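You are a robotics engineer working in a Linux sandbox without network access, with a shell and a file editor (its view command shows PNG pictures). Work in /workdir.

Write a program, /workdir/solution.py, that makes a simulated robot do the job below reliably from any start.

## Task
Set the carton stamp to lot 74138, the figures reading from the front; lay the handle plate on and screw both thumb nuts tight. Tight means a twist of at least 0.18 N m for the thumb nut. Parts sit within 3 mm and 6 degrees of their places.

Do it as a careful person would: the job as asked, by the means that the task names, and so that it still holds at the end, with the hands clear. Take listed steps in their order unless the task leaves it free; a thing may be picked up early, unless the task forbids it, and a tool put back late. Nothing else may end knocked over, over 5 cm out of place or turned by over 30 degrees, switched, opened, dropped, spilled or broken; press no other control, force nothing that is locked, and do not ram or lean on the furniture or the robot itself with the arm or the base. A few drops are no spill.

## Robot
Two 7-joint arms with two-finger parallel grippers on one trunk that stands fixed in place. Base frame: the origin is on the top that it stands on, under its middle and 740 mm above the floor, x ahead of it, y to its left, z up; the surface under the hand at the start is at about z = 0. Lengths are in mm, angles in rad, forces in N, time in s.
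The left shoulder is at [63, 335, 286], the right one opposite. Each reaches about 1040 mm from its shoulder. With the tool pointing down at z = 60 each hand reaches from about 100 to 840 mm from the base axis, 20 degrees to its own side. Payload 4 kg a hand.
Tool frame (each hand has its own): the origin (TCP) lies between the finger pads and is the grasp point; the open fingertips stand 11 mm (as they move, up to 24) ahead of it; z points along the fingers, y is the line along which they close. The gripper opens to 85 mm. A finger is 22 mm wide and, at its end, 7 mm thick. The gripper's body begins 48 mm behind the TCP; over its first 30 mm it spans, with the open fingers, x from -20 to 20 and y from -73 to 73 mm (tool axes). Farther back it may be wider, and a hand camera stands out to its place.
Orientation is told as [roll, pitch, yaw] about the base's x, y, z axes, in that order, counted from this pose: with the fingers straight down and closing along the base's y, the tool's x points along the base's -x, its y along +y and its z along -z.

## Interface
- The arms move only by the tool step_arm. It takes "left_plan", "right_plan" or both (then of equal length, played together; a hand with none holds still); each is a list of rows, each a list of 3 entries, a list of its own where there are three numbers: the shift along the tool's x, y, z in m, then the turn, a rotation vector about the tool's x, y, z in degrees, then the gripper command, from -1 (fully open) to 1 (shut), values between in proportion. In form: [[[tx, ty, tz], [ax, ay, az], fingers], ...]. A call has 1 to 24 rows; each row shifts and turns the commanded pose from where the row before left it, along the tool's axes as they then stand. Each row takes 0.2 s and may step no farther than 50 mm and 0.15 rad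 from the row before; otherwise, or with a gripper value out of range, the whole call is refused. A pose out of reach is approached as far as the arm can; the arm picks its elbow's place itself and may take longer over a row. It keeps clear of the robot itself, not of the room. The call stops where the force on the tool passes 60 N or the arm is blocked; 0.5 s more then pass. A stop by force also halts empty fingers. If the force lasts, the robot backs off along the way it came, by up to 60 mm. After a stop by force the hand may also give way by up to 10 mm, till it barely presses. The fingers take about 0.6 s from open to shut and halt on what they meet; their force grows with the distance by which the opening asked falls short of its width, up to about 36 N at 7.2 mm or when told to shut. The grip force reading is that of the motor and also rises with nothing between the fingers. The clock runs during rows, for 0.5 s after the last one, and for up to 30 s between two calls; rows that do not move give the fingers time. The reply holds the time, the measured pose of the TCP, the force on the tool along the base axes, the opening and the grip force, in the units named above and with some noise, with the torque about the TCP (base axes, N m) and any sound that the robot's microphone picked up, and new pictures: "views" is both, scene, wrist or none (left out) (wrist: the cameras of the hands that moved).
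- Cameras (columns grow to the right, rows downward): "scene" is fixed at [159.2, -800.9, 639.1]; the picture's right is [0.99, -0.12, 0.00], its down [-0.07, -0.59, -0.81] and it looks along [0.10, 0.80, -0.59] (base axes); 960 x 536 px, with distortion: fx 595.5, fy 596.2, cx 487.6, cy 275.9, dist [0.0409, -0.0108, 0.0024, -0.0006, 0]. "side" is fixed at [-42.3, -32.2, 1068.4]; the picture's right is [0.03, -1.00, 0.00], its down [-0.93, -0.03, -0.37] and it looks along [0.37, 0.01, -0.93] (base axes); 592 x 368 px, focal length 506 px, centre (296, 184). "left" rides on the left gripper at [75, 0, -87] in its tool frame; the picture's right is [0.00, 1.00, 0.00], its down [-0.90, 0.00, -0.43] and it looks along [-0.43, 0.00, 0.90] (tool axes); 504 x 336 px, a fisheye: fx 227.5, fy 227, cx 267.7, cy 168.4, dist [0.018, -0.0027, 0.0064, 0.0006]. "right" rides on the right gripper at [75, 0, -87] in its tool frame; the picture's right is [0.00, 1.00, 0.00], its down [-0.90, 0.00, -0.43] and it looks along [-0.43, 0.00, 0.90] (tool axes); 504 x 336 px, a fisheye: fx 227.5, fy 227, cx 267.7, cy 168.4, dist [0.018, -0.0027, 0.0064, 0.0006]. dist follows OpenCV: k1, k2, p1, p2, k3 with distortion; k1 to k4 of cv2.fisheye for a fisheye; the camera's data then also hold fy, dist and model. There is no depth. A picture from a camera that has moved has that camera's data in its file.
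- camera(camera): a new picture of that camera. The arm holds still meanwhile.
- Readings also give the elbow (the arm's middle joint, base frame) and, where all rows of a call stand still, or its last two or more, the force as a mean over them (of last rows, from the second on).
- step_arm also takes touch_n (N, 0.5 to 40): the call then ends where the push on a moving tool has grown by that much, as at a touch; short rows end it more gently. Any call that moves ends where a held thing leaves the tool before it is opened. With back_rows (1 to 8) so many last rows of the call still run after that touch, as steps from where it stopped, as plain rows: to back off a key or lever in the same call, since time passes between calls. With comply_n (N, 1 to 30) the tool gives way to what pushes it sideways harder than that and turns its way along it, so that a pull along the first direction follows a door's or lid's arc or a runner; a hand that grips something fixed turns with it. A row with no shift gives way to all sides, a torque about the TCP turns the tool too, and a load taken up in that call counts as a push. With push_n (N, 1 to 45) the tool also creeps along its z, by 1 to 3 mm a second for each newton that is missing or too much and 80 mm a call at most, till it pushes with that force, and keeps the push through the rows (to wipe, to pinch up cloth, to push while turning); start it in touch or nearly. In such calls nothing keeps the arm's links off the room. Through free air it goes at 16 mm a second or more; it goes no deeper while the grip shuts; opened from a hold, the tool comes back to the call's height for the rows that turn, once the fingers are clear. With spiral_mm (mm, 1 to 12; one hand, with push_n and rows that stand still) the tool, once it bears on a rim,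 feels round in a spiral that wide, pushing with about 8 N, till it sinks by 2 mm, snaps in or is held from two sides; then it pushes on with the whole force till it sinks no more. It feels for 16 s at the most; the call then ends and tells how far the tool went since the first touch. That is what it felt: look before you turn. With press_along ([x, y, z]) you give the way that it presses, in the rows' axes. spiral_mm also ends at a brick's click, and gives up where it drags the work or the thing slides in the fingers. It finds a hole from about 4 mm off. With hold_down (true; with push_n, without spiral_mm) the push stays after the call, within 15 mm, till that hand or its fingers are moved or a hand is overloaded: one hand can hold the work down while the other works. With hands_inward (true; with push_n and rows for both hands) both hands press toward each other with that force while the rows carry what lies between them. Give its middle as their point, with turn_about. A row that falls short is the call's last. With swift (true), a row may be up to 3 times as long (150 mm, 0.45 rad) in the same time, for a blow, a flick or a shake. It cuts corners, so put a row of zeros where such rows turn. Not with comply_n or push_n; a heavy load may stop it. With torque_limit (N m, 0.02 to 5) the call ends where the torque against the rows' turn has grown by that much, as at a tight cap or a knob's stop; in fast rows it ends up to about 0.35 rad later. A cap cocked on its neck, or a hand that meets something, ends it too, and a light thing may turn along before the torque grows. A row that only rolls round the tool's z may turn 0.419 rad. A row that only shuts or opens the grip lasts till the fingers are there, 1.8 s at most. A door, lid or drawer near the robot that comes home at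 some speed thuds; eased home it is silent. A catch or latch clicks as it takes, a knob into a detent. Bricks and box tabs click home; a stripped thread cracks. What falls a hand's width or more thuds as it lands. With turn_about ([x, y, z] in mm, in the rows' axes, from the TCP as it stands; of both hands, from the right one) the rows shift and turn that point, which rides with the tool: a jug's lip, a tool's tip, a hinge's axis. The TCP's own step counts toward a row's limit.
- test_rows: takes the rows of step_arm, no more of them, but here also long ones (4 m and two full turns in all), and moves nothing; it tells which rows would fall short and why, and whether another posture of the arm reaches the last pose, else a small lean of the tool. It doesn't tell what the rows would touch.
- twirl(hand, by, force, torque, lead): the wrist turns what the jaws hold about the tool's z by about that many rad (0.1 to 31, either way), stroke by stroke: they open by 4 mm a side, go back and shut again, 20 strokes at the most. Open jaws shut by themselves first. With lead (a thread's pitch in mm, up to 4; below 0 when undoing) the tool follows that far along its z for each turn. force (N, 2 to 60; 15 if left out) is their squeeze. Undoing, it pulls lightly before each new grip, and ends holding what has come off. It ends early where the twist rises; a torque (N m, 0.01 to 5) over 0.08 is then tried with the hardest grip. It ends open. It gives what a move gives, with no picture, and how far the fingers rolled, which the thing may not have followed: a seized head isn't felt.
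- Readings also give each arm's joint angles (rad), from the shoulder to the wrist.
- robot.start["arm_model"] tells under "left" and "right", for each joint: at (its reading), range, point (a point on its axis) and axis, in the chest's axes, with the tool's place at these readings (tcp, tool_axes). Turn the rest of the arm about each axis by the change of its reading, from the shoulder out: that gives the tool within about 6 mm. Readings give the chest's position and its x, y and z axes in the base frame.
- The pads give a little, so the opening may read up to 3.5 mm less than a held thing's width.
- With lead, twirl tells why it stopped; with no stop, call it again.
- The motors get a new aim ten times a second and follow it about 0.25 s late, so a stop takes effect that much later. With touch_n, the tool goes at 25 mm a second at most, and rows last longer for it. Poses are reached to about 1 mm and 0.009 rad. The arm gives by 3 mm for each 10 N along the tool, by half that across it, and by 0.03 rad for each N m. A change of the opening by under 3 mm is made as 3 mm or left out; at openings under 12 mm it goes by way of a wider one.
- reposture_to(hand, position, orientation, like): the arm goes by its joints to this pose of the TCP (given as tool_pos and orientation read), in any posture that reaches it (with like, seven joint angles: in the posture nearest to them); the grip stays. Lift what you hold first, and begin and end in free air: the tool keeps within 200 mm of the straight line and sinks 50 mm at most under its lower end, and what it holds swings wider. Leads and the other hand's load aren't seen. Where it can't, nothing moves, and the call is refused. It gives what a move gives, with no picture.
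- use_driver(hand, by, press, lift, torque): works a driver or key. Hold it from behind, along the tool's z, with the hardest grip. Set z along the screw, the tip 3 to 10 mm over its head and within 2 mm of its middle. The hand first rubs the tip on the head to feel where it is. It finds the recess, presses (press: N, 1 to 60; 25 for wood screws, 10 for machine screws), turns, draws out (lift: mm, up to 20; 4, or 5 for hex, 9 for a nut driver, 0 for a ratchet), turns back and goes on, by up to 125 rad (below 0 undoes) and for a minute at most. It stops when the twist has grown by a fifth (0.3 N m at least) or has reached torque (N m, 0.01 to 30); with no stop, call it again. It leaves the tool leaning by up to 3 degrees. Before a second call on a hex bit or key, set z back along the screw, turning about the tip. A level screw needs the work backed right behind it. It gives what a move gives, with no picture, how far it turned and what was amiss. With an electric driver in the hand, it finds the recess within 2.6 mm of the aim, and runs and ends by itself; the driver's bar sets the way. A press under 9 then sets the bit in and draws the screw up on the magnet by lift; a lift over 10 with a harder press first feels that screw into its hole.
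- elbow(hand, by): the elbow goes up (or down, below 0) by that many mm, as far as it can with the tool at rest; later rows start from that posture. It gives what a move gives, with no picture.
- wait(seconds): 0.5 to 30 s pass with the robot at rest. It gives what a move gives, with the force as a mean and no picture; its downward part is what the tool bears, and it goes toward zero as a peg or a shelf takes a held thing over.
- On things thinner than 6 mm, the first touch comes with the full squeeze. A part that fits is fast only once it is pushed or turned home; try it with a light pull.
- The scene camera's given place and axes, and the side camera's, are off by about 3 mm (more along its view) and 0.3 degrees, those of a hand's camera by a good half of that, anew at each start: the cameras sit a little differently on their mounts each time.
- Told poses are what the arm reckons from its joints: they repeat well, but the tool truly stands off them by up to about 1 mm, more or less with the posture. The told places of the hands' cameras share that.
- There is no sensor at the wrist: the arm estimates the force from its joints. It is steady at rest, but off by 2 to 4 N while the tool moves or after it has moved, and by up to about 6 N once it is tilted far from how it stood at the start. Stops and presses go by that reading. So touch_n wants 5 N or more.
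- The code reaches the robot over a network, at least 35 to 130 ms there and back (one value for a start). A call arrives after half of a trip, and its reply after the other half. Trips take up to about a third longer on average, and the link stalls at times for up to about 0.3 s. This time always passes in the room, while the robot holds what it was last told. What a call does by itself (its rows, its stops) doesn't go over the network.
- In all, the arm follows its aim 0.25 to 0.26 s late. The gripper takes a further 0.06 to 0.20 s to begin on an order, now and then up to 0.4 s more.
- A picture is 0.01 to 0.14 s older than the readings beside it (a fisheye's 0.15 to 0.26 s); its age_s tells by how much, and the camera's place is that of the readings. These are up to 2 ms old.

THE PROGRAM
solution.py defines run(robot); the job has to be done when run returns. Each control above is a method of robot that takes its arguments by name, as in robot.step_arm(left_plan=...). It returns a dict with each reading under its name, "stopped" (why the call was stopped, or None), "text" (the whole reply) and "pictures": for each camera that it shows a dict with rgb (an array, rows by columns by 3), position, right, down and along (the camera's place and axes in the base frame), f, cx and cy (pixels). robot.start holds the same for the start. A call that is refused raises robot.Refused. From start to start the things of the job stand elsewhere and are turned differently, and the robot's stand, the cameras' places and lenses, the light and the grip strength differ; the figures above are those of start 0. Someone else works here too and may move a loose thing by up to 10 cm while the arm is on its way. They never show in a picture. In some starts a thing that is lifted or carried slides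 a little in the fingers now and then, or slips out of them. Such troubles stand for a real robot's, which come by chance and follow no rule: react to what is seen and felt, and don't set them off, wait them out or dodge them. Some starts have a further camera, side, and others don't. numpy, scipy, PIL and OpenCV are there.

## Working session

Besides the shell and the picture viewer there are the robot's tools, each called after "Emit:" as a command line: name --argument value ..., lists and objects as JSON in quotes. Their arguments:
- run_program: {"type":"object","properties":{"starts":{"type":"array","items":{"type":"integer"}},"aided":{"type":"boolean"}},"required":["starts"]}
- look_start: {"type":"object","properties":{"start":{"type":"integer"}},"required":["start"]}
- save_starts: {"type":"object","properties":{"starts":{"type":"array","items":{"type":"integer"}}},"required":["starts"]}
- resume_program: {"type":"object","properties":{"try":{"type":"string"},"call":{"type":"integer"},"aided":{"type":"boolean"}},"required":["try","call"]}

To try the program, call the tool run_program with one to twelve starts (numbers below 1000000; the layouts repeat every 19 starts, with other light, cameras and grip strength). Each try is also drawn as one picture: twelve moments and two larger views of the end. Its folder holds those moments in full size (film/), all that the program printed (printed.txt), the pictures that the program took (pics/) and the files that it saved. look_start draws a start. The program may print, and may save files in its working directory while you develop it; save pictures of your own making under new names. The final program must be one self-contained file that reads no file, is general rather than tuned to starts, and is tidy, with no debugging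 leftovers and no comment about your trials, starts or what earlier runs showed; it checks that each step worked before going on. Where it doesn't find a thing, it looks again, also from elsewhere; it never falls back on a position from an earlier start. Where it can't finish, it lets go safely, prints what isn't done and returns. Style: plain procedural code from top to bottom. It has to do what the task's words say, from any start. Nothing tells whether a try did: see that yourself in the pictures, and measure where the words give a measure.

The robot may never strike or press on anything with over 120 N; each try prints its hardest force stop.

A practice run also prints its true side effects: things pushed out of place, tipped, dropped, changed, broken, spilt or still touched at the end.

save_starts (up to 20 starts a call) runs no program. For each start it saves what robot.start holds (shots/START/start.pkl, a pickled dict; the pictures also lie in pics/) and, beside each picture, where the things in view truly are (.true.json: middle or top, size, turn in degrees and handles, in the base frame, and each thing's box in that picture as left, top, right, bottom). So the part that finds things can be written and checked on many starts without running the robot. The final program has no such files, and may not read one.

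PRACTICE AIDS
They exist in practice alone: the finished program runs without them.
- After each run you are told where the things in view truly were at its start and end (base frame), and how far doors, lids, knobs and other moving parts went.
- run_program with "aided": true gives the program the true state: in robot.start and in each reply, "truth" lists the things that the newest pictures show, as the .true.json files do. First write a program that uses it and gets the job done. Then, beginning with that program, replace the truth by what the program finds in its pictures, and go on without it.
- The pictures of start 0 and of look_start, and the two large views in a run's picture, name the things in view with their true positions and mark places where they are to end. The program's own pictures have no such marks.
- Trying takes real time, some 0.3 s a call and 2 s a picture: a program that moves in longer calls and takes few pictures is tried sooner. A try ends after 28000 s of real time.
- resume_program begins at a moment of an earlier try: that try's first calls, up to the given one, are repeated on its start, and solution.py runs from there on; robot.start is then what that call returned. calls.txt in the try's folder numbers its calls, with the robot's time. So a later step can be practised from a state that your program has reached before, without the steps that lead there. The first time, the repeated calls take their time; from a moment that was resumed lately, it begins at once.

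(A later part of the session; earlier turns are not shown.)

View /workdir/v1.png

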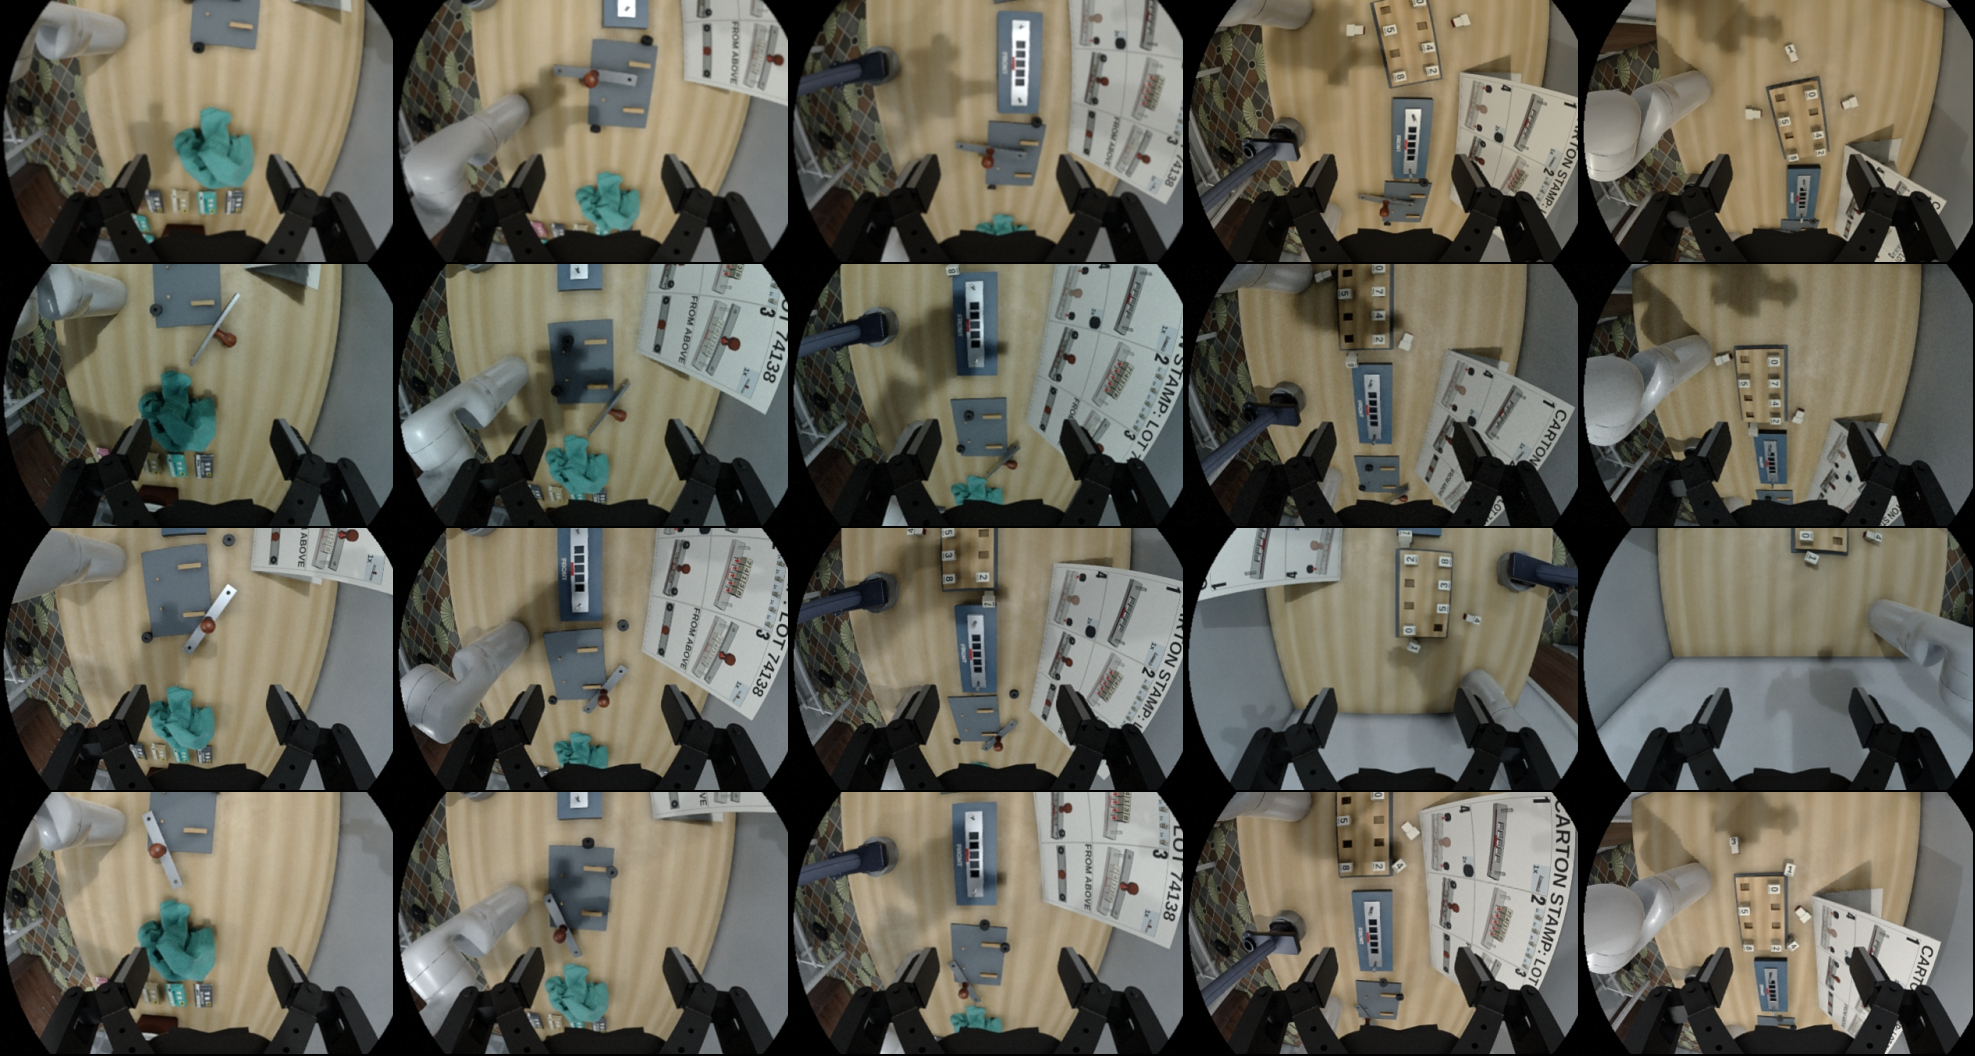

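View /workdir/v2.png

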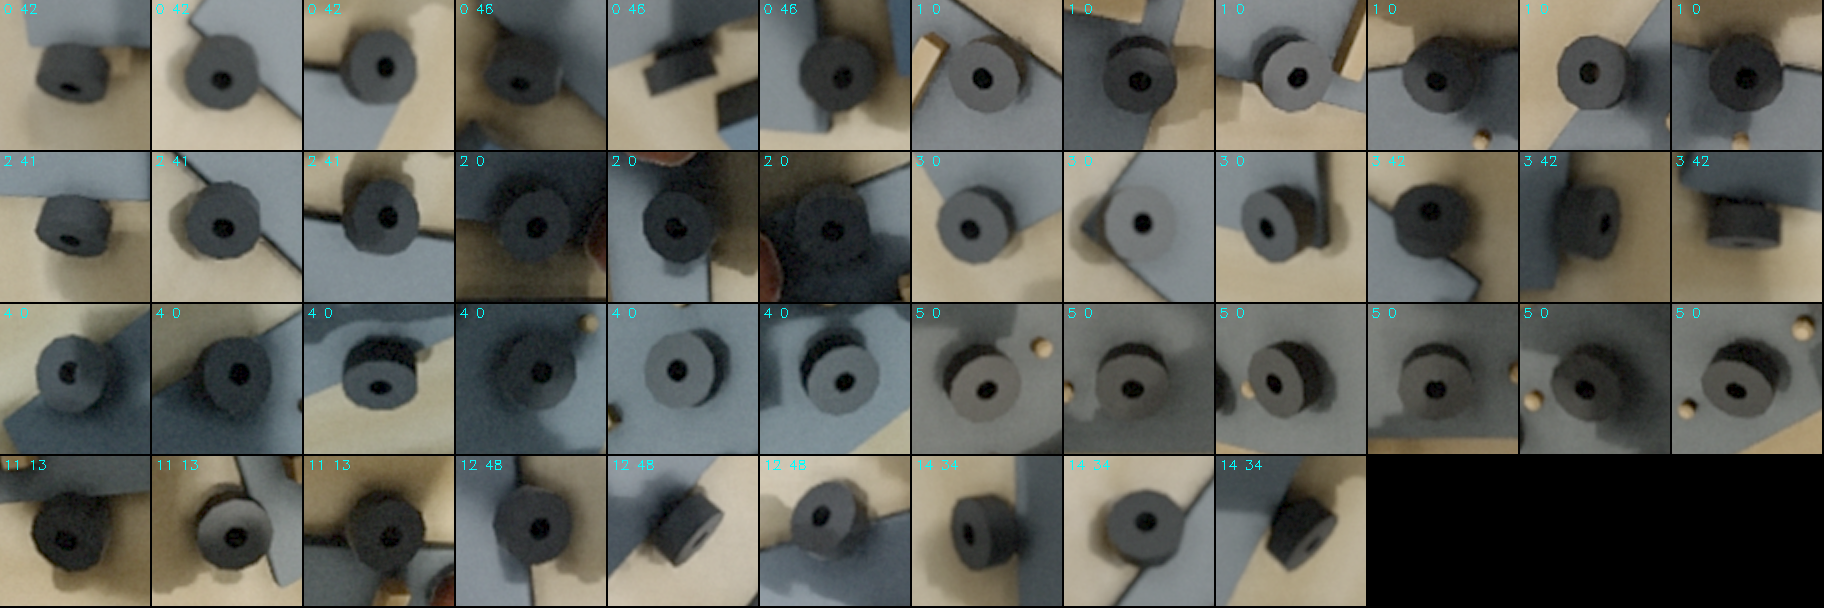

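```bash
cd /workdir; ls; ls dev runs; wc -l dev/*.py
```

```text
dev
mk.py
pics
runs
shots
show_truth.py
solution.py
start0
t.py
t2.py
v1.png
v2.png
v3.png
v_side0.png
v_side1.png
v_side2.png
v_side3.png
v_side4.png
dev:
base.py
cam.py
collect.py
e1.py
e2.py
e3.py
harness.py
mont.py
off.py
p1_motion.py
p2_camera.py

runs:
002_start0
003_start0
004_start0
005_start0
006_start0
006_start2
007_start1
007_start10
007_start11
007_start12
007_start14
007_start15
007_start3
007_start4
007_start5
007_start6
007_start7
007_start9
   42 dev/base.py
   33 dev/cam.py
   33 dev/collect.py
   26 dev/e1.py
   41 dev/e2.py
   44 dev/e3.py
   44 dev/harness.py
   14 dev/mont.py
   33 dev/off.py
  468 dev/p1_motion.py
   86 dev/p2_camera.py
  864 total
```

```bash
cd /workdir; cat dev/p1_motion.py
```

```text
"""Set the carton stamp to its lot number, lay the handle plate on and tighten both thumb nuts.

Lengths are in mm and angles in rad. A pose is a 4 x 4 matrix in the robot's base frame.
"""
import itertools

import cv2
import numpy as np
from scipy import ndimage
from scipy.spatial.transform import Rotation

LOT = "74138"
HANDS = ("left", "right")
OTHER = {"left": "right", "right": "left"}
X, Y, Z = np.eye(3)
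DOWN = np.diag([-1.0, 1.0, -1.0])
FULL_GAP = 85.0
REST = {"left": [0, -0.25, 0, 0.9, 0, 1.2, -1.0], "right": [0, -0.25, 0, 0.9, 0, 1.2, 1.0]}

state = {}  # the robot, its newest readings, and per hand: arm model, aim, finger order, camera mount
world = {}  # what has been seen: fixed furniture as boxes, and the loose things


class Trouble(Exception):
    """A step did not work; the caller looks again and tries anew."""


# ---------------------------------------------------------------- geometry

def unit(v):
    return v / (np.linalg.norm(v, axis=-1, keepdims=True) + 1e-12)


def rot(vector):
    """Rotation matrices of rotation vectors."""
    vector = np.array(vector, float)
    return Rotation.from_rotvec(vector.reshape(-1, 3)).as_matrix().reshape(vector.shape + (3,))


def rotvec(matrix):
    """Rotation vectors of rotation matrices."""
    return Rotation.from_matrix(matrix.reshape(-1, 3, 3)).as_rotvec().reshape(matrix.shape[:-1])


def about(axis, angle):
    return rot(np.multiply.outer(angle, axis))


def pose(turn=np.eye(3), place=(0, 0, 0)):
    turn, place = np.asarray(turn), np.asarray(place, float)
    result = np.zeros(np.broadcast_shapes(turn.shape[:-2], place.shape[:-1]) + (4, 4))
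    result[..., :3, :3], result[..., :3, 3], result[..., 3, 3] = turn, place, 1
    return result


def shift(*place):
    return pose(place=place)


def inverse(frame):
    return np.linalg.inv(frame)


def carry(frame, points):
    """Points given in a frame (or in each of many frames), in the frame's parent."""
    return np.asarray(points, float) @ np.swapaxes(frame[..., :3, :3], -1, -2) + frame[..., None, :3, 3]


def spot(frame, point):
    return frame[..., :3, :3] @ np.asarray(point, float) + frame[..., :3, 3]


def heading(vector):
    return np.arctan2(vector[..., 1], vector[..., 0])


def lean(frame):
    """Angle between a frame's z and the vertical."""
    return np.arccos(np.clip(frame[..., 2, 2], -1, 1))


def apart(a, b):
    """Distance and angle between two poses."""
    turn = b[..., :3, :3] @ np.swapaxes(a[..., :3, :3], -1, -2)
    angle = np.arccos(np.clip((np.trace(turn, axis1=-2, axis2=-1) - 1) / 2, -1, 1))
    return np.linalg.norm(b[..., :3, 3] - a[..., :3, 3], axis=-1), angle


def glide(a, b, steps, long_way=False):
    """Poses on a straight way from a (left out) to b, turning about the vertical and tilting evenly."""
    turn = b[:3, :3] @ a[:3, :3].T
    quaternion = Rotation.from_matrix(turn).as_quat(canonical=True)
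    twist = 2 * np.arctan2(quaternion[2], quaternion[3])
    tilt = rotvec(about(Z, -twist) @ turn)
    if long_way:
        twist -= 2 * np.pi * np.sign(twist)
    share = np.arange(1, steps + 1) / steps
    return pose(about(Z, share * twist) @ about(tilt, share) @ a[:3, :3],
                a[:3, 3] + np.outer(share, b[:3, 3] - a[:3, 3]))


def lifted(frame, height):
    """The pose, raised to that height if it is lower."""
    return shift(0, 0, max(0.0, height - frame[2, 3])) @ frame


# ---------------------------------------------------------------- arm kinematics

def arm_model(start, hand):
    told = start["arm_model"][hand]
    chest = pose(np.array(start["chest axes"]).T, start["chest position"])
    axes, points = unit(np.array(told["axis"]) @ chest[:3, :3].T), carry(chest, told["point"])
    twists = np.zeros((7, 4, 4))
    twists[:, :3, :3] = np.cross(np.eye(3), axes[:, None])
    twists[:, :3, 3] = np.cross(points, axes)
    tool = chest @ pose(rot(rotvec(np.array(told["tool_axes"]).T)), told["tcp"])
    return dict(at=np.array(told["at"]), range=np.array(told["range"]), axes=axes, points=points,
                twists=twists, tool=tool)


def forward(hand, joints):
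    """Tool poses, joint axes and joint points for rows of joint angles."""
    arm = state[hand]["arm"]
    change = (np.atleast_2d(joints) - arm["at"])[..., None, None]
    frame, axes, points = np.tile(np.eye(4), (len(change), 1, 1)), [], []
    for i, twist in enumerate(arm["twists"]):
        axes.append(frame[:, :3, :3] @ arm["axes"][i])
        points.append(spot(frame, arm["points"][i]))
        frame = frame @ (np.eye(4) + np.sin(change[:, i]) * twist + (1 - np.cos(change[:, i])) * twist @ twist)
    return frame @ arm["tool"], np.stack(axes, 1), np.stack(points, 1)


def converge(hand, joints, goals, rounds):
    """Move rows of joint angles toward their goal poses by the smallest steps, as the arm does."""
    for _ in range(rounds):
        tool, axes, points = forward(hand, joints)
        turn = goals[:, :3, :3] @ np.swapaxes(tool[:, :3, :3], 1, 2)
        error = np.hstack([(goals - tool)[:, :3, 3] / 1000, (turn - np.swapaxes(turn, 1, 2))[:, [2, 0, 1], [1, 2, 0]] / 2])
        rates = np.concatenate([np.cross(axes, tool[:, None, :3, 3] - points) / 1000, axes], 2)
        step = rates @ np.linalg.solve(np.swapaxes(rates, 1, 2) @ rates + 1e-5 * np.eye(6), error[..., None])
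        joints = joints + np.clip(step[..., 0], -0.5, 0.5)
    return joints


def euler_zyz(turn, branch):
    first = np.arctan2(branch * turn[:, 1, 2], branch * turn[:, 0, 2])
    second = branch * np.arccos(np.clip(turn[:, 2, 2], -1, 1))
    return np.stack([first, second, np.arctan2(branch * turn[:, 2, 1], -branch * turn[:, 2, 0])], 1)


def wrist_span(hand, goals):
    """The way from the shoulder to the wrist for tool poses, and the lengths of upper arm and forearm."""
    tool, _, points = forward(hand, np.zeros(7))
    shoulder, elbow, wrist = points[0, [1, 3, 5]]
    span = goals[..., :3, 3] - goals[..., :3, 2] * (tool[0, 2, 3] - wrist[2]) - shoulder
    return span, elbow[2] - shoulder[2], wrist[2] - elbow[2]


def in_reach(hand, goals):
    """A quick test that the elbow need be neither folded up nor stretched out."""
    span, upper, fore = wrist_span(hand, goals)
    length = np.linalg.norm(span, axis=-1)
    bend = np.arccos(np.clip((length ** 2 - upper ** 2 - fore ** 2) / (2 * upper * fore), -1, 1))
    return (bend > 0.4) & (bend < state[hand]["arm"]["range"][3, 1] - 0.04)


def postures(hand, goals):
    """Several elbow-up postures for each of the tool poses: an array of goals x postures x 7."""
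    straight, axes, _ = forward(hand, np.zeros(7))
    signs = np.sign(axes[0].sum(1))
    span, upper, fore = wrist_span(hand, goals)
    length = np.linalg.norm(span, axis=1)
    bend = np.arccos(np.clip((length ** 2 - upper ** 2 - fore ** 2) / (2 * upper * fore), -0.95, 0.99))
    rise = np.arctan2(fore * np.sin(bend), upper + fore * np.cos(bend))
    plane = about(Z, heading(span)) @ about(Y, np.arccos(span[:, 2] / length) - rise)
    found = []
    for swivel, branch in itertools.product((0.02, -0.35, 0.35), (1, -1)):
        shoulder = rot(unit(span) * swivel) @ plane
        one, two = euler_zyz(shoulder, 1), euler_zyz(shoulder, -1)
        first = np.where((np.abs(one).sum(1) < np.abs(two).sum(1))[:, None], one, two)
        wrist = np.swapaxes(shoulder @ about(Y, bend), 1, 2) @ goals[:, :3, :3] @ straight[0, :3, :3].T
        found.append(np.column_stack([first, bend, euler_zyz(wrist, branch)]) * signs)
    joints = converge(hand, np.stack(found, 1).reshape(-1, 7), np.repeat(goals, len(found), 0), 4)
    return ((joints + np.pi) % (2 * np.pi) - np.pi).reshape(len(goals), -1, 7)


def trace(hand, joints, paths):
    """Follow each path from its row of joint angles: how far the joints stay from their ends, and the last angles."""
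    low, high = state[hand]["arm"]["range"].T
    boxes = fixed_boxes(hand)
    margin, bones = np.full(len(joints), 0.5), []
    for goals in np.swapaxes(paths, 0, 1):
        before, joints = joints, converge(hand, joints, goals, 2)
        tool, _, points = forward(hand, joints)
        distance, angle = apart(tool, goals)
        margin = np.minimum(margin, np.minimum(joints - low, high - joints).min(1))
        margin[(distance > 2) | (angle > 0.02) | (np.abs(joints - before).max(1) > 0.9)] = -1
        bones.append(arm_spheres(points)[:, 3:])
    margin[clearance(np.stack(bones, 1), boxes).min(1) < 10] = -1
    return margin, joints


# ---------------------------------------------------------------- keeping clear

def box(frame, centre, size):
    return frame @ shift(*centre), np.array(size, float) / 2


def box_distance(points, frame, half):
    beyond = np.abs((points - frame[:3, 3]) @ frame[:3, :3]) - half
    return np.linalg.norm(np.maximum(beyond, 0), axis=-1) + np.minimum(beyond.max(-1), 0)


def clearance(spheres, boxes):
    """For sets of spheres (x, y, z, radius), the least gap to the table and the boxes, counted up to 30 mm."""
    flat = spheres.reshape(-1, 4)
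    gaps = np.minimum(flat[:, 2] - flat[:, 3], 30.0)
    x, y, z, reach = np.ascontiguousarray(flat.T) + np.array([[0], [0], [0], [30.0]])
    for frame, half in boxes:
        extent = np.abs(frame[:3, :3]) @ half
        near = np.flatnonzero((z - reach < frame[2, 3] + extent[2]) & (np.abs(y - frame[1, 3]) - reach < extent[1]))
        near = near[np.abs(x[near] - frame[0, 3]) - reach[near] < extent[0]]
        gaps[near] = np.minimum(gaps[near], box_distance(flat[near, :3], frame, half) - flat[near, 3])
    return gaps.reshape(spheres.shape[:-1]).min(-1)


def moved_spheres(frames, spheres):
    points = carry(frames, spheres[:, :3])
    return np.concatenate([points, np.broadcast_to(spheres[:, 3:], points.shape[:-1] + (1,))], -1)


def fingertip(gap):
    """How far the fingertips stand ahead of the TCP at that opening."""
    return np.sqrt(57.2 ** 2 - (gap / 2 - 4.9) ** 2) - 32.3


def hand_spheres(gap):
    """The hand and wrist as spheres in the tool frame; all but the fingers have some room to spare."""
    tip, pad = fingertip(gap), gap / 2
    knee, hip = np.array([pad + 19, tip - 47]), np.array([66 + gap / 20, -57 - gap / 3])
    half = [(x, pad + y, tip - z, 0) for x in (-11, -4, 4, 11) for y, z in ((0, 0), (7, 0), (13, 6))]
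    half += [(x, pad + y, tip - z, 0) for x in (-11, 11) for y in (0, 13) for z in (9, 18, 27, 36)]
    half += [(x, *(knee + share * (hip - knee)), 14) for x in (-8, 8) for share in (0, 0.33, 0.67, 1)]
    half += [(x, pad + 6, tip - 47, 9) for x in (-12, 12)]
    half += [(0, 12, -68, 22), (0, 26, -85, 24), (-43, 9, -90, 18), (-43, 9, -108, 18), (78, 6, -90, 24),
             (58, 28, -152, 28)]
    spheres = half + [(x, -y, z, r) for x, y, z, r in half]
    spheres += [(52, 0, -108, 16), (62, 0, -152, 28), (0, 0, -118, 48), (0, 0, -155, 50), (0, 0, -200, 54),
                (0, 0, -255, 56), (0, 0, -310, 60)]
    return np.array(spheres, float)


def arm_spheres(points):
    """Spheres along upper arm and forearm, from the points of the joints."""
    shares = np.array([0.0, 0.33, 0.67])[:, None]
    bones = [points[:, None, a] + shares * (points[:, None, b] - points[:, None, a]) for a, b in ((1, 3), (3, 5))]
    centres = np.concatenate(bones + [points[:, None, 5]], 1)
    return np.concatenate([centres, np.full(centres.shape[:2] + (1,), 58.0)], 2)


def bar(a, b, width):
    """A box along the line from a to b."""
    along = unit(b - a)
    side = unit(np.cross(along, [0.01, 1, 0.02]))
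    return box(pose(np.column_stack([side, np.cross(along, side), along]), (a + b) / 2), (0, 0, 0),
               (width, width, np.linalg.norm(b - a)))


def fixed_boxes(hand):
    """The tall things that the whole arm has to keep off: walls, leaflet, the stand and the other arm."""
    tool, _, points = forward(OTHER[hand], joints_of(OTHER[hand]))
    chain = [points[0, 0] * [1, 1, 0], points[0, 1] + 50 * Z, points[0, 3], points[0, 5], tool[0, :3, 3]]
    stand = [box(np.eye(4), (-10, 0, 55), (190, 100, 110)), bar(100 * Z, np.array([-160.0, 0, 700]), 70)]
    return world["tall"] + stand + [bar(a, b, 104) for a, b in zip(chain, chain[1:])]


def obstacles(hand, but=()):
    """Everything that a hand has to keep off, as boxes."""
    shoulder = state[hand]["arm"]["points"][0]
    boxes = fixed_boxes(hand) + [bar(shoulder * [1, 1, 0], shoulder + 190 * Z, 100)] + world["low"]
    for thing in world["things"]:
        if not any(thing is other for other in but):
            boxes += thing_boxes(thing)
    return boxes


def hand_clearance(frames, gap, boxes):
    return clearance(moved_spheres(frames, hand_spheres(gap)), boxes)


# ---------------------------------------------------------------- moving

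def joints_of(hand):
    return np.array(state["readings"][hand + "_joint angles"])


def tool_of(hand):
    readings = state["readings"]
    return pose(Rotation.from_euler("xyz", readings[hand + "_orientation"]).as_matrix() @ DOWN, readings[hand + "_tool_pos"])


def gap_of(hand):
    return state["readings"][hand + "_finger_gap"]


def note(hand, reply, aim=None):
    """Keep a reply's readings, and the pose that the hand is now told to hold."""
    state["readings"] = reply
    state[hand]["aim"] = tool_of(hand)
    if aim is not None and not reply["stopped"]:
        distance, angle = apart(aim, tool_of(hand))
        if distance < 4 and angle < 0.04:
            state[hand]["aim"] = aim
    return reply


def rows_along(hand, path, stride):
    """Rows of step_arm that lead through the poses, and the pose after each row."""
    rows, reached, here = [], [], state[hand]["aim"]
    for goal in path:
        distance, angle = apart(here, goal)
        for there in glide(here, goal, max(1, int(np.ceil(max(distance / stride, angle / 0.14))))):
            step = inverse(here) @ there
            rows.append([(step[:3, 3] / 1000).tolist(), np.degrees(rotvec(step[:3, :3])).tolist(), state[hand]["grip"]])
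            reached.append(there)
            here = there
    return rows, reached


def follow(hand, path, stride=45.0, **options):
    """Lead the tool through the poses; returns why it stopped early, or None."""
    rows, reached = rows_along(hand, path, stride)
    for first in range(0, len(rows), 24):
        reply = state["robot"].step_arm(**{hand + "_plan": rows[first:first + 24]}, **options)
        if note(hand, reply, reached[first:first + 24][-1])["stopped"]:
            return reply["stopped"]
    return None


def move(hand, path, stride=45.0):
    """Lead the tool through free air."""
    stopped = follow(hand, path, stride)
    if stopped or apart(tool_of(hand), path[-1])[0] > 5:
        raise Trouble(f"the {hand} hand did not get where it was sent ({stopped})")


def set_gap(hand, gap):
    """Order an opening of the fingers; it is made with the next move."""
    state[hand]["grip"] = float(np.clip(1 - 2 * gap / FULL_GAP, -1, 1))


def fingers(hand, gap):
    set_gap(hand, gap)
    follow(hand, [state[hand]["aim"]])


def reachable(hand, path):
    """Ask the robot whether it can follow the poses from where it stands."""
    rows, here = [], state[hand]["aim"]
    for there in path[np.unique(np.linspace(0, len(path) - 1, 24).round().astype(int))]:
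        step = inverse(here) @ there
        rows.append([(step[:3, 3] / 1000).tolist(), np.degrees(rotvec(step[:3, :3])).tolist(), state[hand]["grip"]])
        here = there
    return "fall short" not in state["robot"].test_rows(**{hand + "_plan": rows})["text"]


def route(corners, long_way=False, stride=45.0):
    """Closely spaced poses through the corners, the first left out."""
    legs = []
    for a, b in zip(corners, corners[1:]):
        distance, angle = apart(a, b)
        turning = long_way and angle > 0.8
        steps = int(np.ceil(max(distance / stride, (2 * np.pi - angle if turning else angle) / 0.13)))
        legs += list(glide(a, b, steps, turning)) if distance > 0.01 or angle > 1e-4 else []
    return np.array(legs or [corners[-1]])


def swing_is_clear(hand, start, end):
    """Whether the arm keeps well off everything when its joints go straight from one posture to another."""
    tools, _, points = forward(hand, np.linspace(start, end, 40))
    gaps = hand_clearance(tools, FULL_GAP, obstacles(hand))
    return gaps.min() > 20 and tools[:, 2, 3].min() > 130 and clearance(arm_spheres(points)[:, 3:], fixed_boxes(hand)).min() > 15


def swing(hand, joints):
    goal = forward(hand, joints)[0][0]
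    angles = Rotation.from_matrix(goal[:3, :3] @ DOWN).as_euler("xyz")
    try:
        reply = state["robot"].reposture_to(hand=hand, position=goal[:3, 3].tolist(), orientation=angles.tolist(),
                                            like=[float(angle) for angle in joints])
    except state["robot"].Refused:
        return False
    return not note(hand, reply, goal)["stopped"]


def raised(hand, joints, height):
    """The posture after the tool has gone straight up to that height, with the way there; None if it cannot."""
    here = forward(hand, joints)[0][0]
    path = route([here, lifted(here, height)])
    margin, after = trace(hand, joints[None], path[None])
    return (after[0], path) if margin[0] > 0.01 else None


def repose(hand, joints):
    """Take another posture by way of the free air above the table."""
    for height, detour in itertools.product((170, 240, 330), (False, True)):
        start, end = raised(hand, joints_of(hand), height), raised(hand, joints, height)
        if start is None or end is None:
            continue
        stops = [start[0], end[0]]
        if detour:
            stops.insert(1, np.r_[0, 0.1, 0, 1.45, 0, 1.3, (start[0][6] + end[0][6]) / 2])
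        if all(swing_is_clear(hand, a, b) for a, b in zip(stops, stops[1:])):
            if tool_of(hand)[2, 3] < height - 5:
                move(hand, start[1])
            if all(swing(hand, stop) for stop in stops[1:]):
                return
    raise Trouble(f"the {hand} arm finds no way to another posture")


def rest(hand):
    """Fold an idle arm up high, out of the other one's way."""
    if np.abs(joints_of(hand) - REST[hand])[:6].max() > 0.2:
        repose(hand, np.r_[REST[hand][:6], np.clip(joints_of(hand)[6], -2, 2)])


def go(hand, path, joints):
    """Bring the empty hand to the first pose of a path, in a posture from which the whole path can be followed."""
    here, boxes, gap = state[hand]["aim"], obstacles(hand), max(gap_of(hand), (1 - state[hand]["grip"]) * FULL_GAP / 2)
    least = min(12.0, hand_clearance(np.array([here, path[0]]), gap, boxes).min() - 1)
    if here[2, 3] < 600:
        for long_way, height in itertools.product((False, True), (0, 110, 160, 230, 320)):
            way = route([here, lifted(here, height), lifted(path[0], height), path[0]], long_way)
            if hand_clearance(way, gap, boxes).min() < least:
                continue
            whole = np.concatenate([way, path[1:]])
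            if trace(hand, joints_of(hand)[None], whole[None])[0][0] > 0.04 and reachable(hand, whole):
                return move(hand, way)
    repose(hand, joints)
    way = route([state[hand]["aim"], path[0]])
    if not reachable(hand, np.concatenate([way, path[1:]])):
        raise Trouble(f"the {hand} arm cannot follow its path")
    move(hand, way)


def best_path(hand, paths, costs):
    """Of equally long paths, the cheapest that the arm can follow: its cost, its index and a posture to begin in."""
    joints = postures(hand, paths[:, 0])
    count = joints.shape[1]
    margin = trace(hand, joints.reshape(-1, 7), np.repeat(paths, count, 0))[0].reshape(-1, count)
    effort = np.abs(joints - joints_of(hand))[..., [0, 2, 4, 6]].max(2) * 0.3 + 0.1 * np.abs(joints[..., [2, 4]]).sum(2)
    total = np.where(margin > 0.05, np.asarray(costs)[:, None] + effort + 4 * np.maximum(0.25 - margin, 0), np.inf)
    index, variant = np.unravel_index(total.argmin(), total.shape)
    return total[index, variant], index, joints[index, variant]


def resting_cost(hand):
    """What it costs to bring an arm down from its rest."""
    return 1.5 * (tool_of(hand)[2, 3] > 600)


def begin(robot):
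    state.update(robot=robot, readings=robot.start)
    world.update(tall=[], low=[], things=[])
    for hand in HANDS:
        state[hand] = dict(arm=arm_model(robot.start, hand), aim=tool_of(hand), grip=-1.0, mount=NOMINAL_MOUNT)
```

```bash
cd /workdir; cat dev/p2_camera.py; cat dev/harness.py; cat dev/off.py; cat dev/collect.py
```

```text
# ---------------------------------------------------------------- hand cameras

NOMINAL_MOUNT = pose(about(Y, np.radians(-25.5)) @ about(Z, np.pi / 2), (75, 0, -87))


def view_of(hand, picture, tool, gap):
    """A picture with its lens and the pose of the tool that carried the camera."""
    return dict(hand=hand, tool=tool, gap=gap, rgb=picture["rgb"], focal=np.array([picture["f"], picture["fy"]]),
                centre=np.array([picture["cx"], picture["cy"]]), dist=np.array(picture["dist"]),
                camera=tool @ state[hand]["mount"])


def snap(hand):
    picture = state["robot"].camera(camera=hand)["pictures"][hand]
    return view_of(hand, picture, tool_of(hand), gap_of(hand))


def bend_of(view, angle):
    square, (a, b, c, d) = angle * angle, view["dist"]
    return 1 + square * (a + square * (b + square * (c + square * d)))


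def project(view, points):
    """Pixels of points in the base frame."""
    local = (points - view["camera"][:3, 3]) @ view["camera"][:3, :3]
    radius = np.hypot(local[..., 0], local[..., 1]) + 1e-9
    angle = np.arctan2(radius, local[..., 2])
    return local[..., :2] * (angle * bend_of(view, angle) / radius)[..., None] * view["focal"] + view["centre"]


def rays(view, pixels):
    """Unit directions of pixels in the base frame."""
    flat = (pixels - view["centre"]) / view["focal"]
    radius = np.linalg.norm(flat, axis=-1) + 1e-9
    angle = radius
    for _ in range(6):
        angle = radius / bend_of(view, angle)
    local = np.concatenate([flat * (np.sin(angle) / radius)[..., None], np.cos(angle)[..., None]], -1)
    return local @ view["camera"][:3, :3].T


def blocked(eye, points, boxes):
    """Whether a box stands between the eye (or each of many eyes) and each point."""
    hidden = np.zeros(np.broadcast_shapes(eye.shape, points.shape)[:-1], bool)
    for frame, half in boxes:
        start, way = (eye - frame[:3, 3]) @ frame[:3, :3], (points - eye) @ frame[:3, :3] + 1e-9
        one, two = (-half - start) / way, (half - start) / way
        enter, leave = np.minimum(one, two).max(-1), np.maximum(one, two).min(-1)
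        hidden |= (enter < leave) & (enter < 0.998) & (leave > 0)
    return hidden


def look_at(target, distance, earlier=(), hands=HANDS, facing=None, but=()):
    """Take a picture of a point from about that distance, from a direction unlike those of earlier views."""
    tilts = [np.zeros(3)] + [0.35 * sign * axis for axis in (X, Y) for sign in (1, -1)]
    turns = np.array([about(Z, yaw) @ rot(tilt) @ DOWN for yaw in np.arange(12) * np.pi / 6 for tilt in tilts])
    sights = unit(np.array([(0, 0.05, 1), (0, -0.3, 1), (0.45, -0.15, 1), (-0.45, -0.15, 1), (0, 0.3, 1)]))
    offsets = carry(NOMINAL_MOUNT, sights * distance)
    tools = pose(turns[:, None], target - np.einsum("tij,sj->tsi", turns, offsets)).reshape(-1, 4, 4)
    eyes = spot(tools, NOMINAL_MOUNT[:3, 3])
    ways = unit(eyes - target)
    costs = 1.5 * np.abs(np.arccos(ways[:, 2]) - 0.5) + 1.2 * (np.pi - lean(tools))
    if facing is not None:
        costs = 6 * np.arccos(ways @ unit(facing)) + 0.5 * (np.pi - lean(tools))
    for view in earlier:
        costs += 8 * np.maximum(0.8 - np.arccos(np.clip(ways @ unit(view["camera"][:3, 3] - target), -1, 1)), 0)
    options = []
    for hand in hands:
        boxes = obstacles(hand)
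        usable = in_reach(hand, tools) & (ways[:, 2] > 0.5) & (hand_clearance(tools, FULL_GAP, boxes) > 18)
        usable &= ~blocked(eyes, target, world["tall"] + boxes[len(world["tall"]):][:7])
        total = costs + 2.0 * blocked(eyes, target, obstacles(hand, but)) + resting_cost(hand)
        total += 0.3 * apart(tools, state[hand]["aim"])[1] * (resting_cost(hand) == 0)
        picks = np.flatnonzero(usable)[np.argsort(total[usable])][:40]
        if len(picks):
            cost, index, joints = best_path(hand, tools[picks, None], total[picks])
            options.append((cost, hand, tools[picks[index]], joints))
    for cost, hand, tool, joints in sorted(options, key=lambda option: option[0]):
        if np.isfinite(cost):
            rest(OTHER[hand])
            set_gap(hand, FULL_GAP)
            go(hand, tool[None], joints)
            return snap(hand)
    raise Trouble("no camera can be brought to look there")




# ======== development harness (not part of the final program)
import pickle as _pk, time as _tm, traceback as _tb
np.set_printoptions(precision=2, suppress=True, linewidth=170)
_LOG = []
import builtins as _bi
_F = open('debug.txt', 'w')
def dbg(*a): _bi.print(*a, file=_F, flush=True)
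def print(*a):
    dbg('>>', *a); _SAID.append(' '.join(map(str, a)))
_SAID = []
_run, _snap = run, snap
def snap(hand):
    v = _snap(hand)
    _LOG.append(dict(view={k: x for k, x in v.items()}, truth=_W.truth, call=_W.n, time=state["readings"]["time"], tag=_tb.extract_stack()[-2].name))
    return v
class _W:
    n = 0; truth = None
    def __init__(s, r): s.r = r; s.start = r.start; s.Refused = r.Refused
    def __getattr__(s, name):
        f = getattr(s.r, name)
        def g(**k):
            _W.n += 1
            try: out = f(**k)
            except s.r.Refused as e:
                dbg(f'   [{_W.n}] {name} REFUSED', e); raise
            if 'truth' in out: _W.truth = out['truth']
            if name == 'test_rows':
                if 'short' in out['text']: dbg(f'   [{_W.n}] test', out['text'][:200])
            elif name != 'camera':
                h = k.get('hand') or ('left' if 'left_plan' in k else 'right' if 'right_plan' in k else 'right')
                extra = {a: b for a, b in k.items() if a not in ('left_plan', 'right_plan', 'hand', 'position', 'orientation', 'like')}
                known = ('left_', 'right_', 'chest', 'time', 'left joints', 'right joints', 'head')
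                more = [l for l in out['text'].split('\n') if not l.startswith(known)]
                dbg(f'   [{_W.n}] t={out["time"]} {name} {h[0]} {extra or ""} p={out[h + "_tool_pos"]} o={out[h + "_orientation"]} gap={out[h + "_finger_gap"]} F={out[h + "_contact_force"]}', *[m[:260] for m in more])
            return out
        return g
def run(robot):
    t0 = _tm.time()
    try: _run(_W(robot))
    finally:
        _bi.print('real', round(_tm.time() - t0), 'cpu', round(_tm.process_time()), '|', ' | '.join(_SAID[-2:])[-300:])
        _pk.dump(dict(log=_LOG, start={k: v for k, v in robot.start.items() if k != 'pictures'}), open('log.pkl', 'wb'))
import pickle,glob,sys,numpy as np,cv2,os
np.set_printoptions(precision=2,suppress=True,linewidth=170)
def source(*parts):
    import types
    m=types.ModuleType('sol'); src=''.join(open(f).read() for f in sorted(glob.glob('/workdir/dev/p[0-9]*.py')))
    open('/tmp/sol.py','w').write(src)
    exec(compile(src,'/tmp/sol.py','exec'),m.__dict__); return m
DATA={int(d.split('start')[1]):d for d in sorted(glob.glob('/workdir/runs/00[67]_start*'))}
def load(s): return pickle.load(open((DATA[s] if isinstance(s,int) else s)+'/log.pkl','rb'))
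def truths(L):
    T={}
    for e in L['log']:
        for t in e['truth'] or []:
            if 'yaw' in t: T.setdefault((t['name'],tuple(t['centre'])),t)
    return list(T.values())
def sheet(ims,out,cols,labels=None):
    H=max(i.shape[0] for i in ims);W=max(i.shape[1] for i in ims);o=[]
    for k,i in enumerate(ims):
        if i.ndim==2:i=np.dstack([i]*3)
        i=cv2.copyMakeBorder(np.ascontiguousarray(np.clip(i,0,255).astype(np.uint8)),0,H-i.shape[0]+2,0,W-i.shape[1]+2,0)
        if labels: cv2.putText(i,str(labels[k]),(3,13),0,0.45,(0,255,255),1)
        o.append(i)
    while len(o)%cols:o.append(o[0]*0)
    cv2.imwrite(out,np.vstack([np.hstack(o[i:i+cols]) for i in range(0,len(o),cols)])[:,:,::-1])
def crop(m,v,c,half,size=200):
    eye=v['camera'][:3,3];w=m.unit(np.array(c,float)-eye);r=m.unit(np.cross(v['camera'][:3,1],w));d=np.cross(w,r)
    g=(np.arange(size)+.5)/size*2*half-half
    P=np.array(c)+g[None,:,None]*r+g[:,None,None]*d
    uv=m.project(v,P).astype(np.float32)
    def to(Q):
        Q=np.asarray(Q)-eye;Q=Q/(Q@w)[...,None]*np.linalg.norm(np.array(c)-eye)
        return np.stack([Q@r,Q@d],-1)/(2*half)*size+size/2-.5
    return cv2.remap(v['rgb'],uv[...,0],uv[...,1],cv2.INTER_CUBIC),to
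def thing_boxes(t): return t['boxes']
def run(robot):
    begin(robot)
    T=robot.start['truth']
    def fr(t): return pose(about(Z,np.radians(t['yaw'])),t['centre'])
    def learn(T):
        for t in T:
            if 'yaw' not in t: print('other',t['name'],t.get('centre')); continue
            if any(np.allclose(t['centre'],u['centre'],atol=2) and t['name']==u['name'] for u in world['things']): continue
            t=dict(t)
            if t['name']=='stamp leaflet':
                F=fr(t)@shift(0,0,-133)
                world['tall'].append(box(F@pose(about(X,np.radians(60.5)),(0,-93,0)),(0,155,-20),(440,330,50))); t['boxes']=[]
            elif t['name']=='handle plate': t['boxes']=[box(fr(t),(0,0,0),(192,64,70))]
            elif t['name'].startswith('figure'): t['boxes']=[box(fr(t),(0,0,0),(40,40,40))]
            else: t['boxes']=[box(fr(t),(0,0,0),t['size'])]
            if t['name']=='setting cradle':
                world['tall']+= [box(np.eye(4),(t['centre'][0]+450,0,500),(100,3000,1000)),box(np.eye(4),(0,t['centre'][1]+650,500),(3000,100,1000))]
            world['things'].append(t)
    learn(T)
    def survey(h,y):
        g=np.array([pose(about(Z,a)@DOWN,(300,y,330)) for a in(-np.pi/2,np.pi/2)])
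        c,i,j=best_path(h,g[:,None],[0,0.5]); go(h,g[i][None],j); snap(h); learn(_W.truth)
    survey('right',-470); survey('left',330); survey('left',130); rest('left'); survey('right',-270); survey('right',-70)
    things=[t for t in world['things'] if t['name'] in('type holder','thumb nut','handle plate') or t['name'].split()[1] in('seven','four','one','three','eight')]
    for t in sorted(things,key=lambda t:t['centre'][1]):
        views=[]; c=np.array(t['centre'])
        if t['name']=='type holder': c[2]=27
        print(t['name'],c)
        for k in range(3 if t['tilt'] or not t['name'].startswith('figure') or c[2]<30 else 2):
            try: 
                views.append(look_at(c,230 if t['name']=='handle plate' else 190 if t['name']=='type holder' else 170,views,but=[t])); _LOG[-1]['about']=t
            except Trouble as e: print('TROUBLE',e)
```

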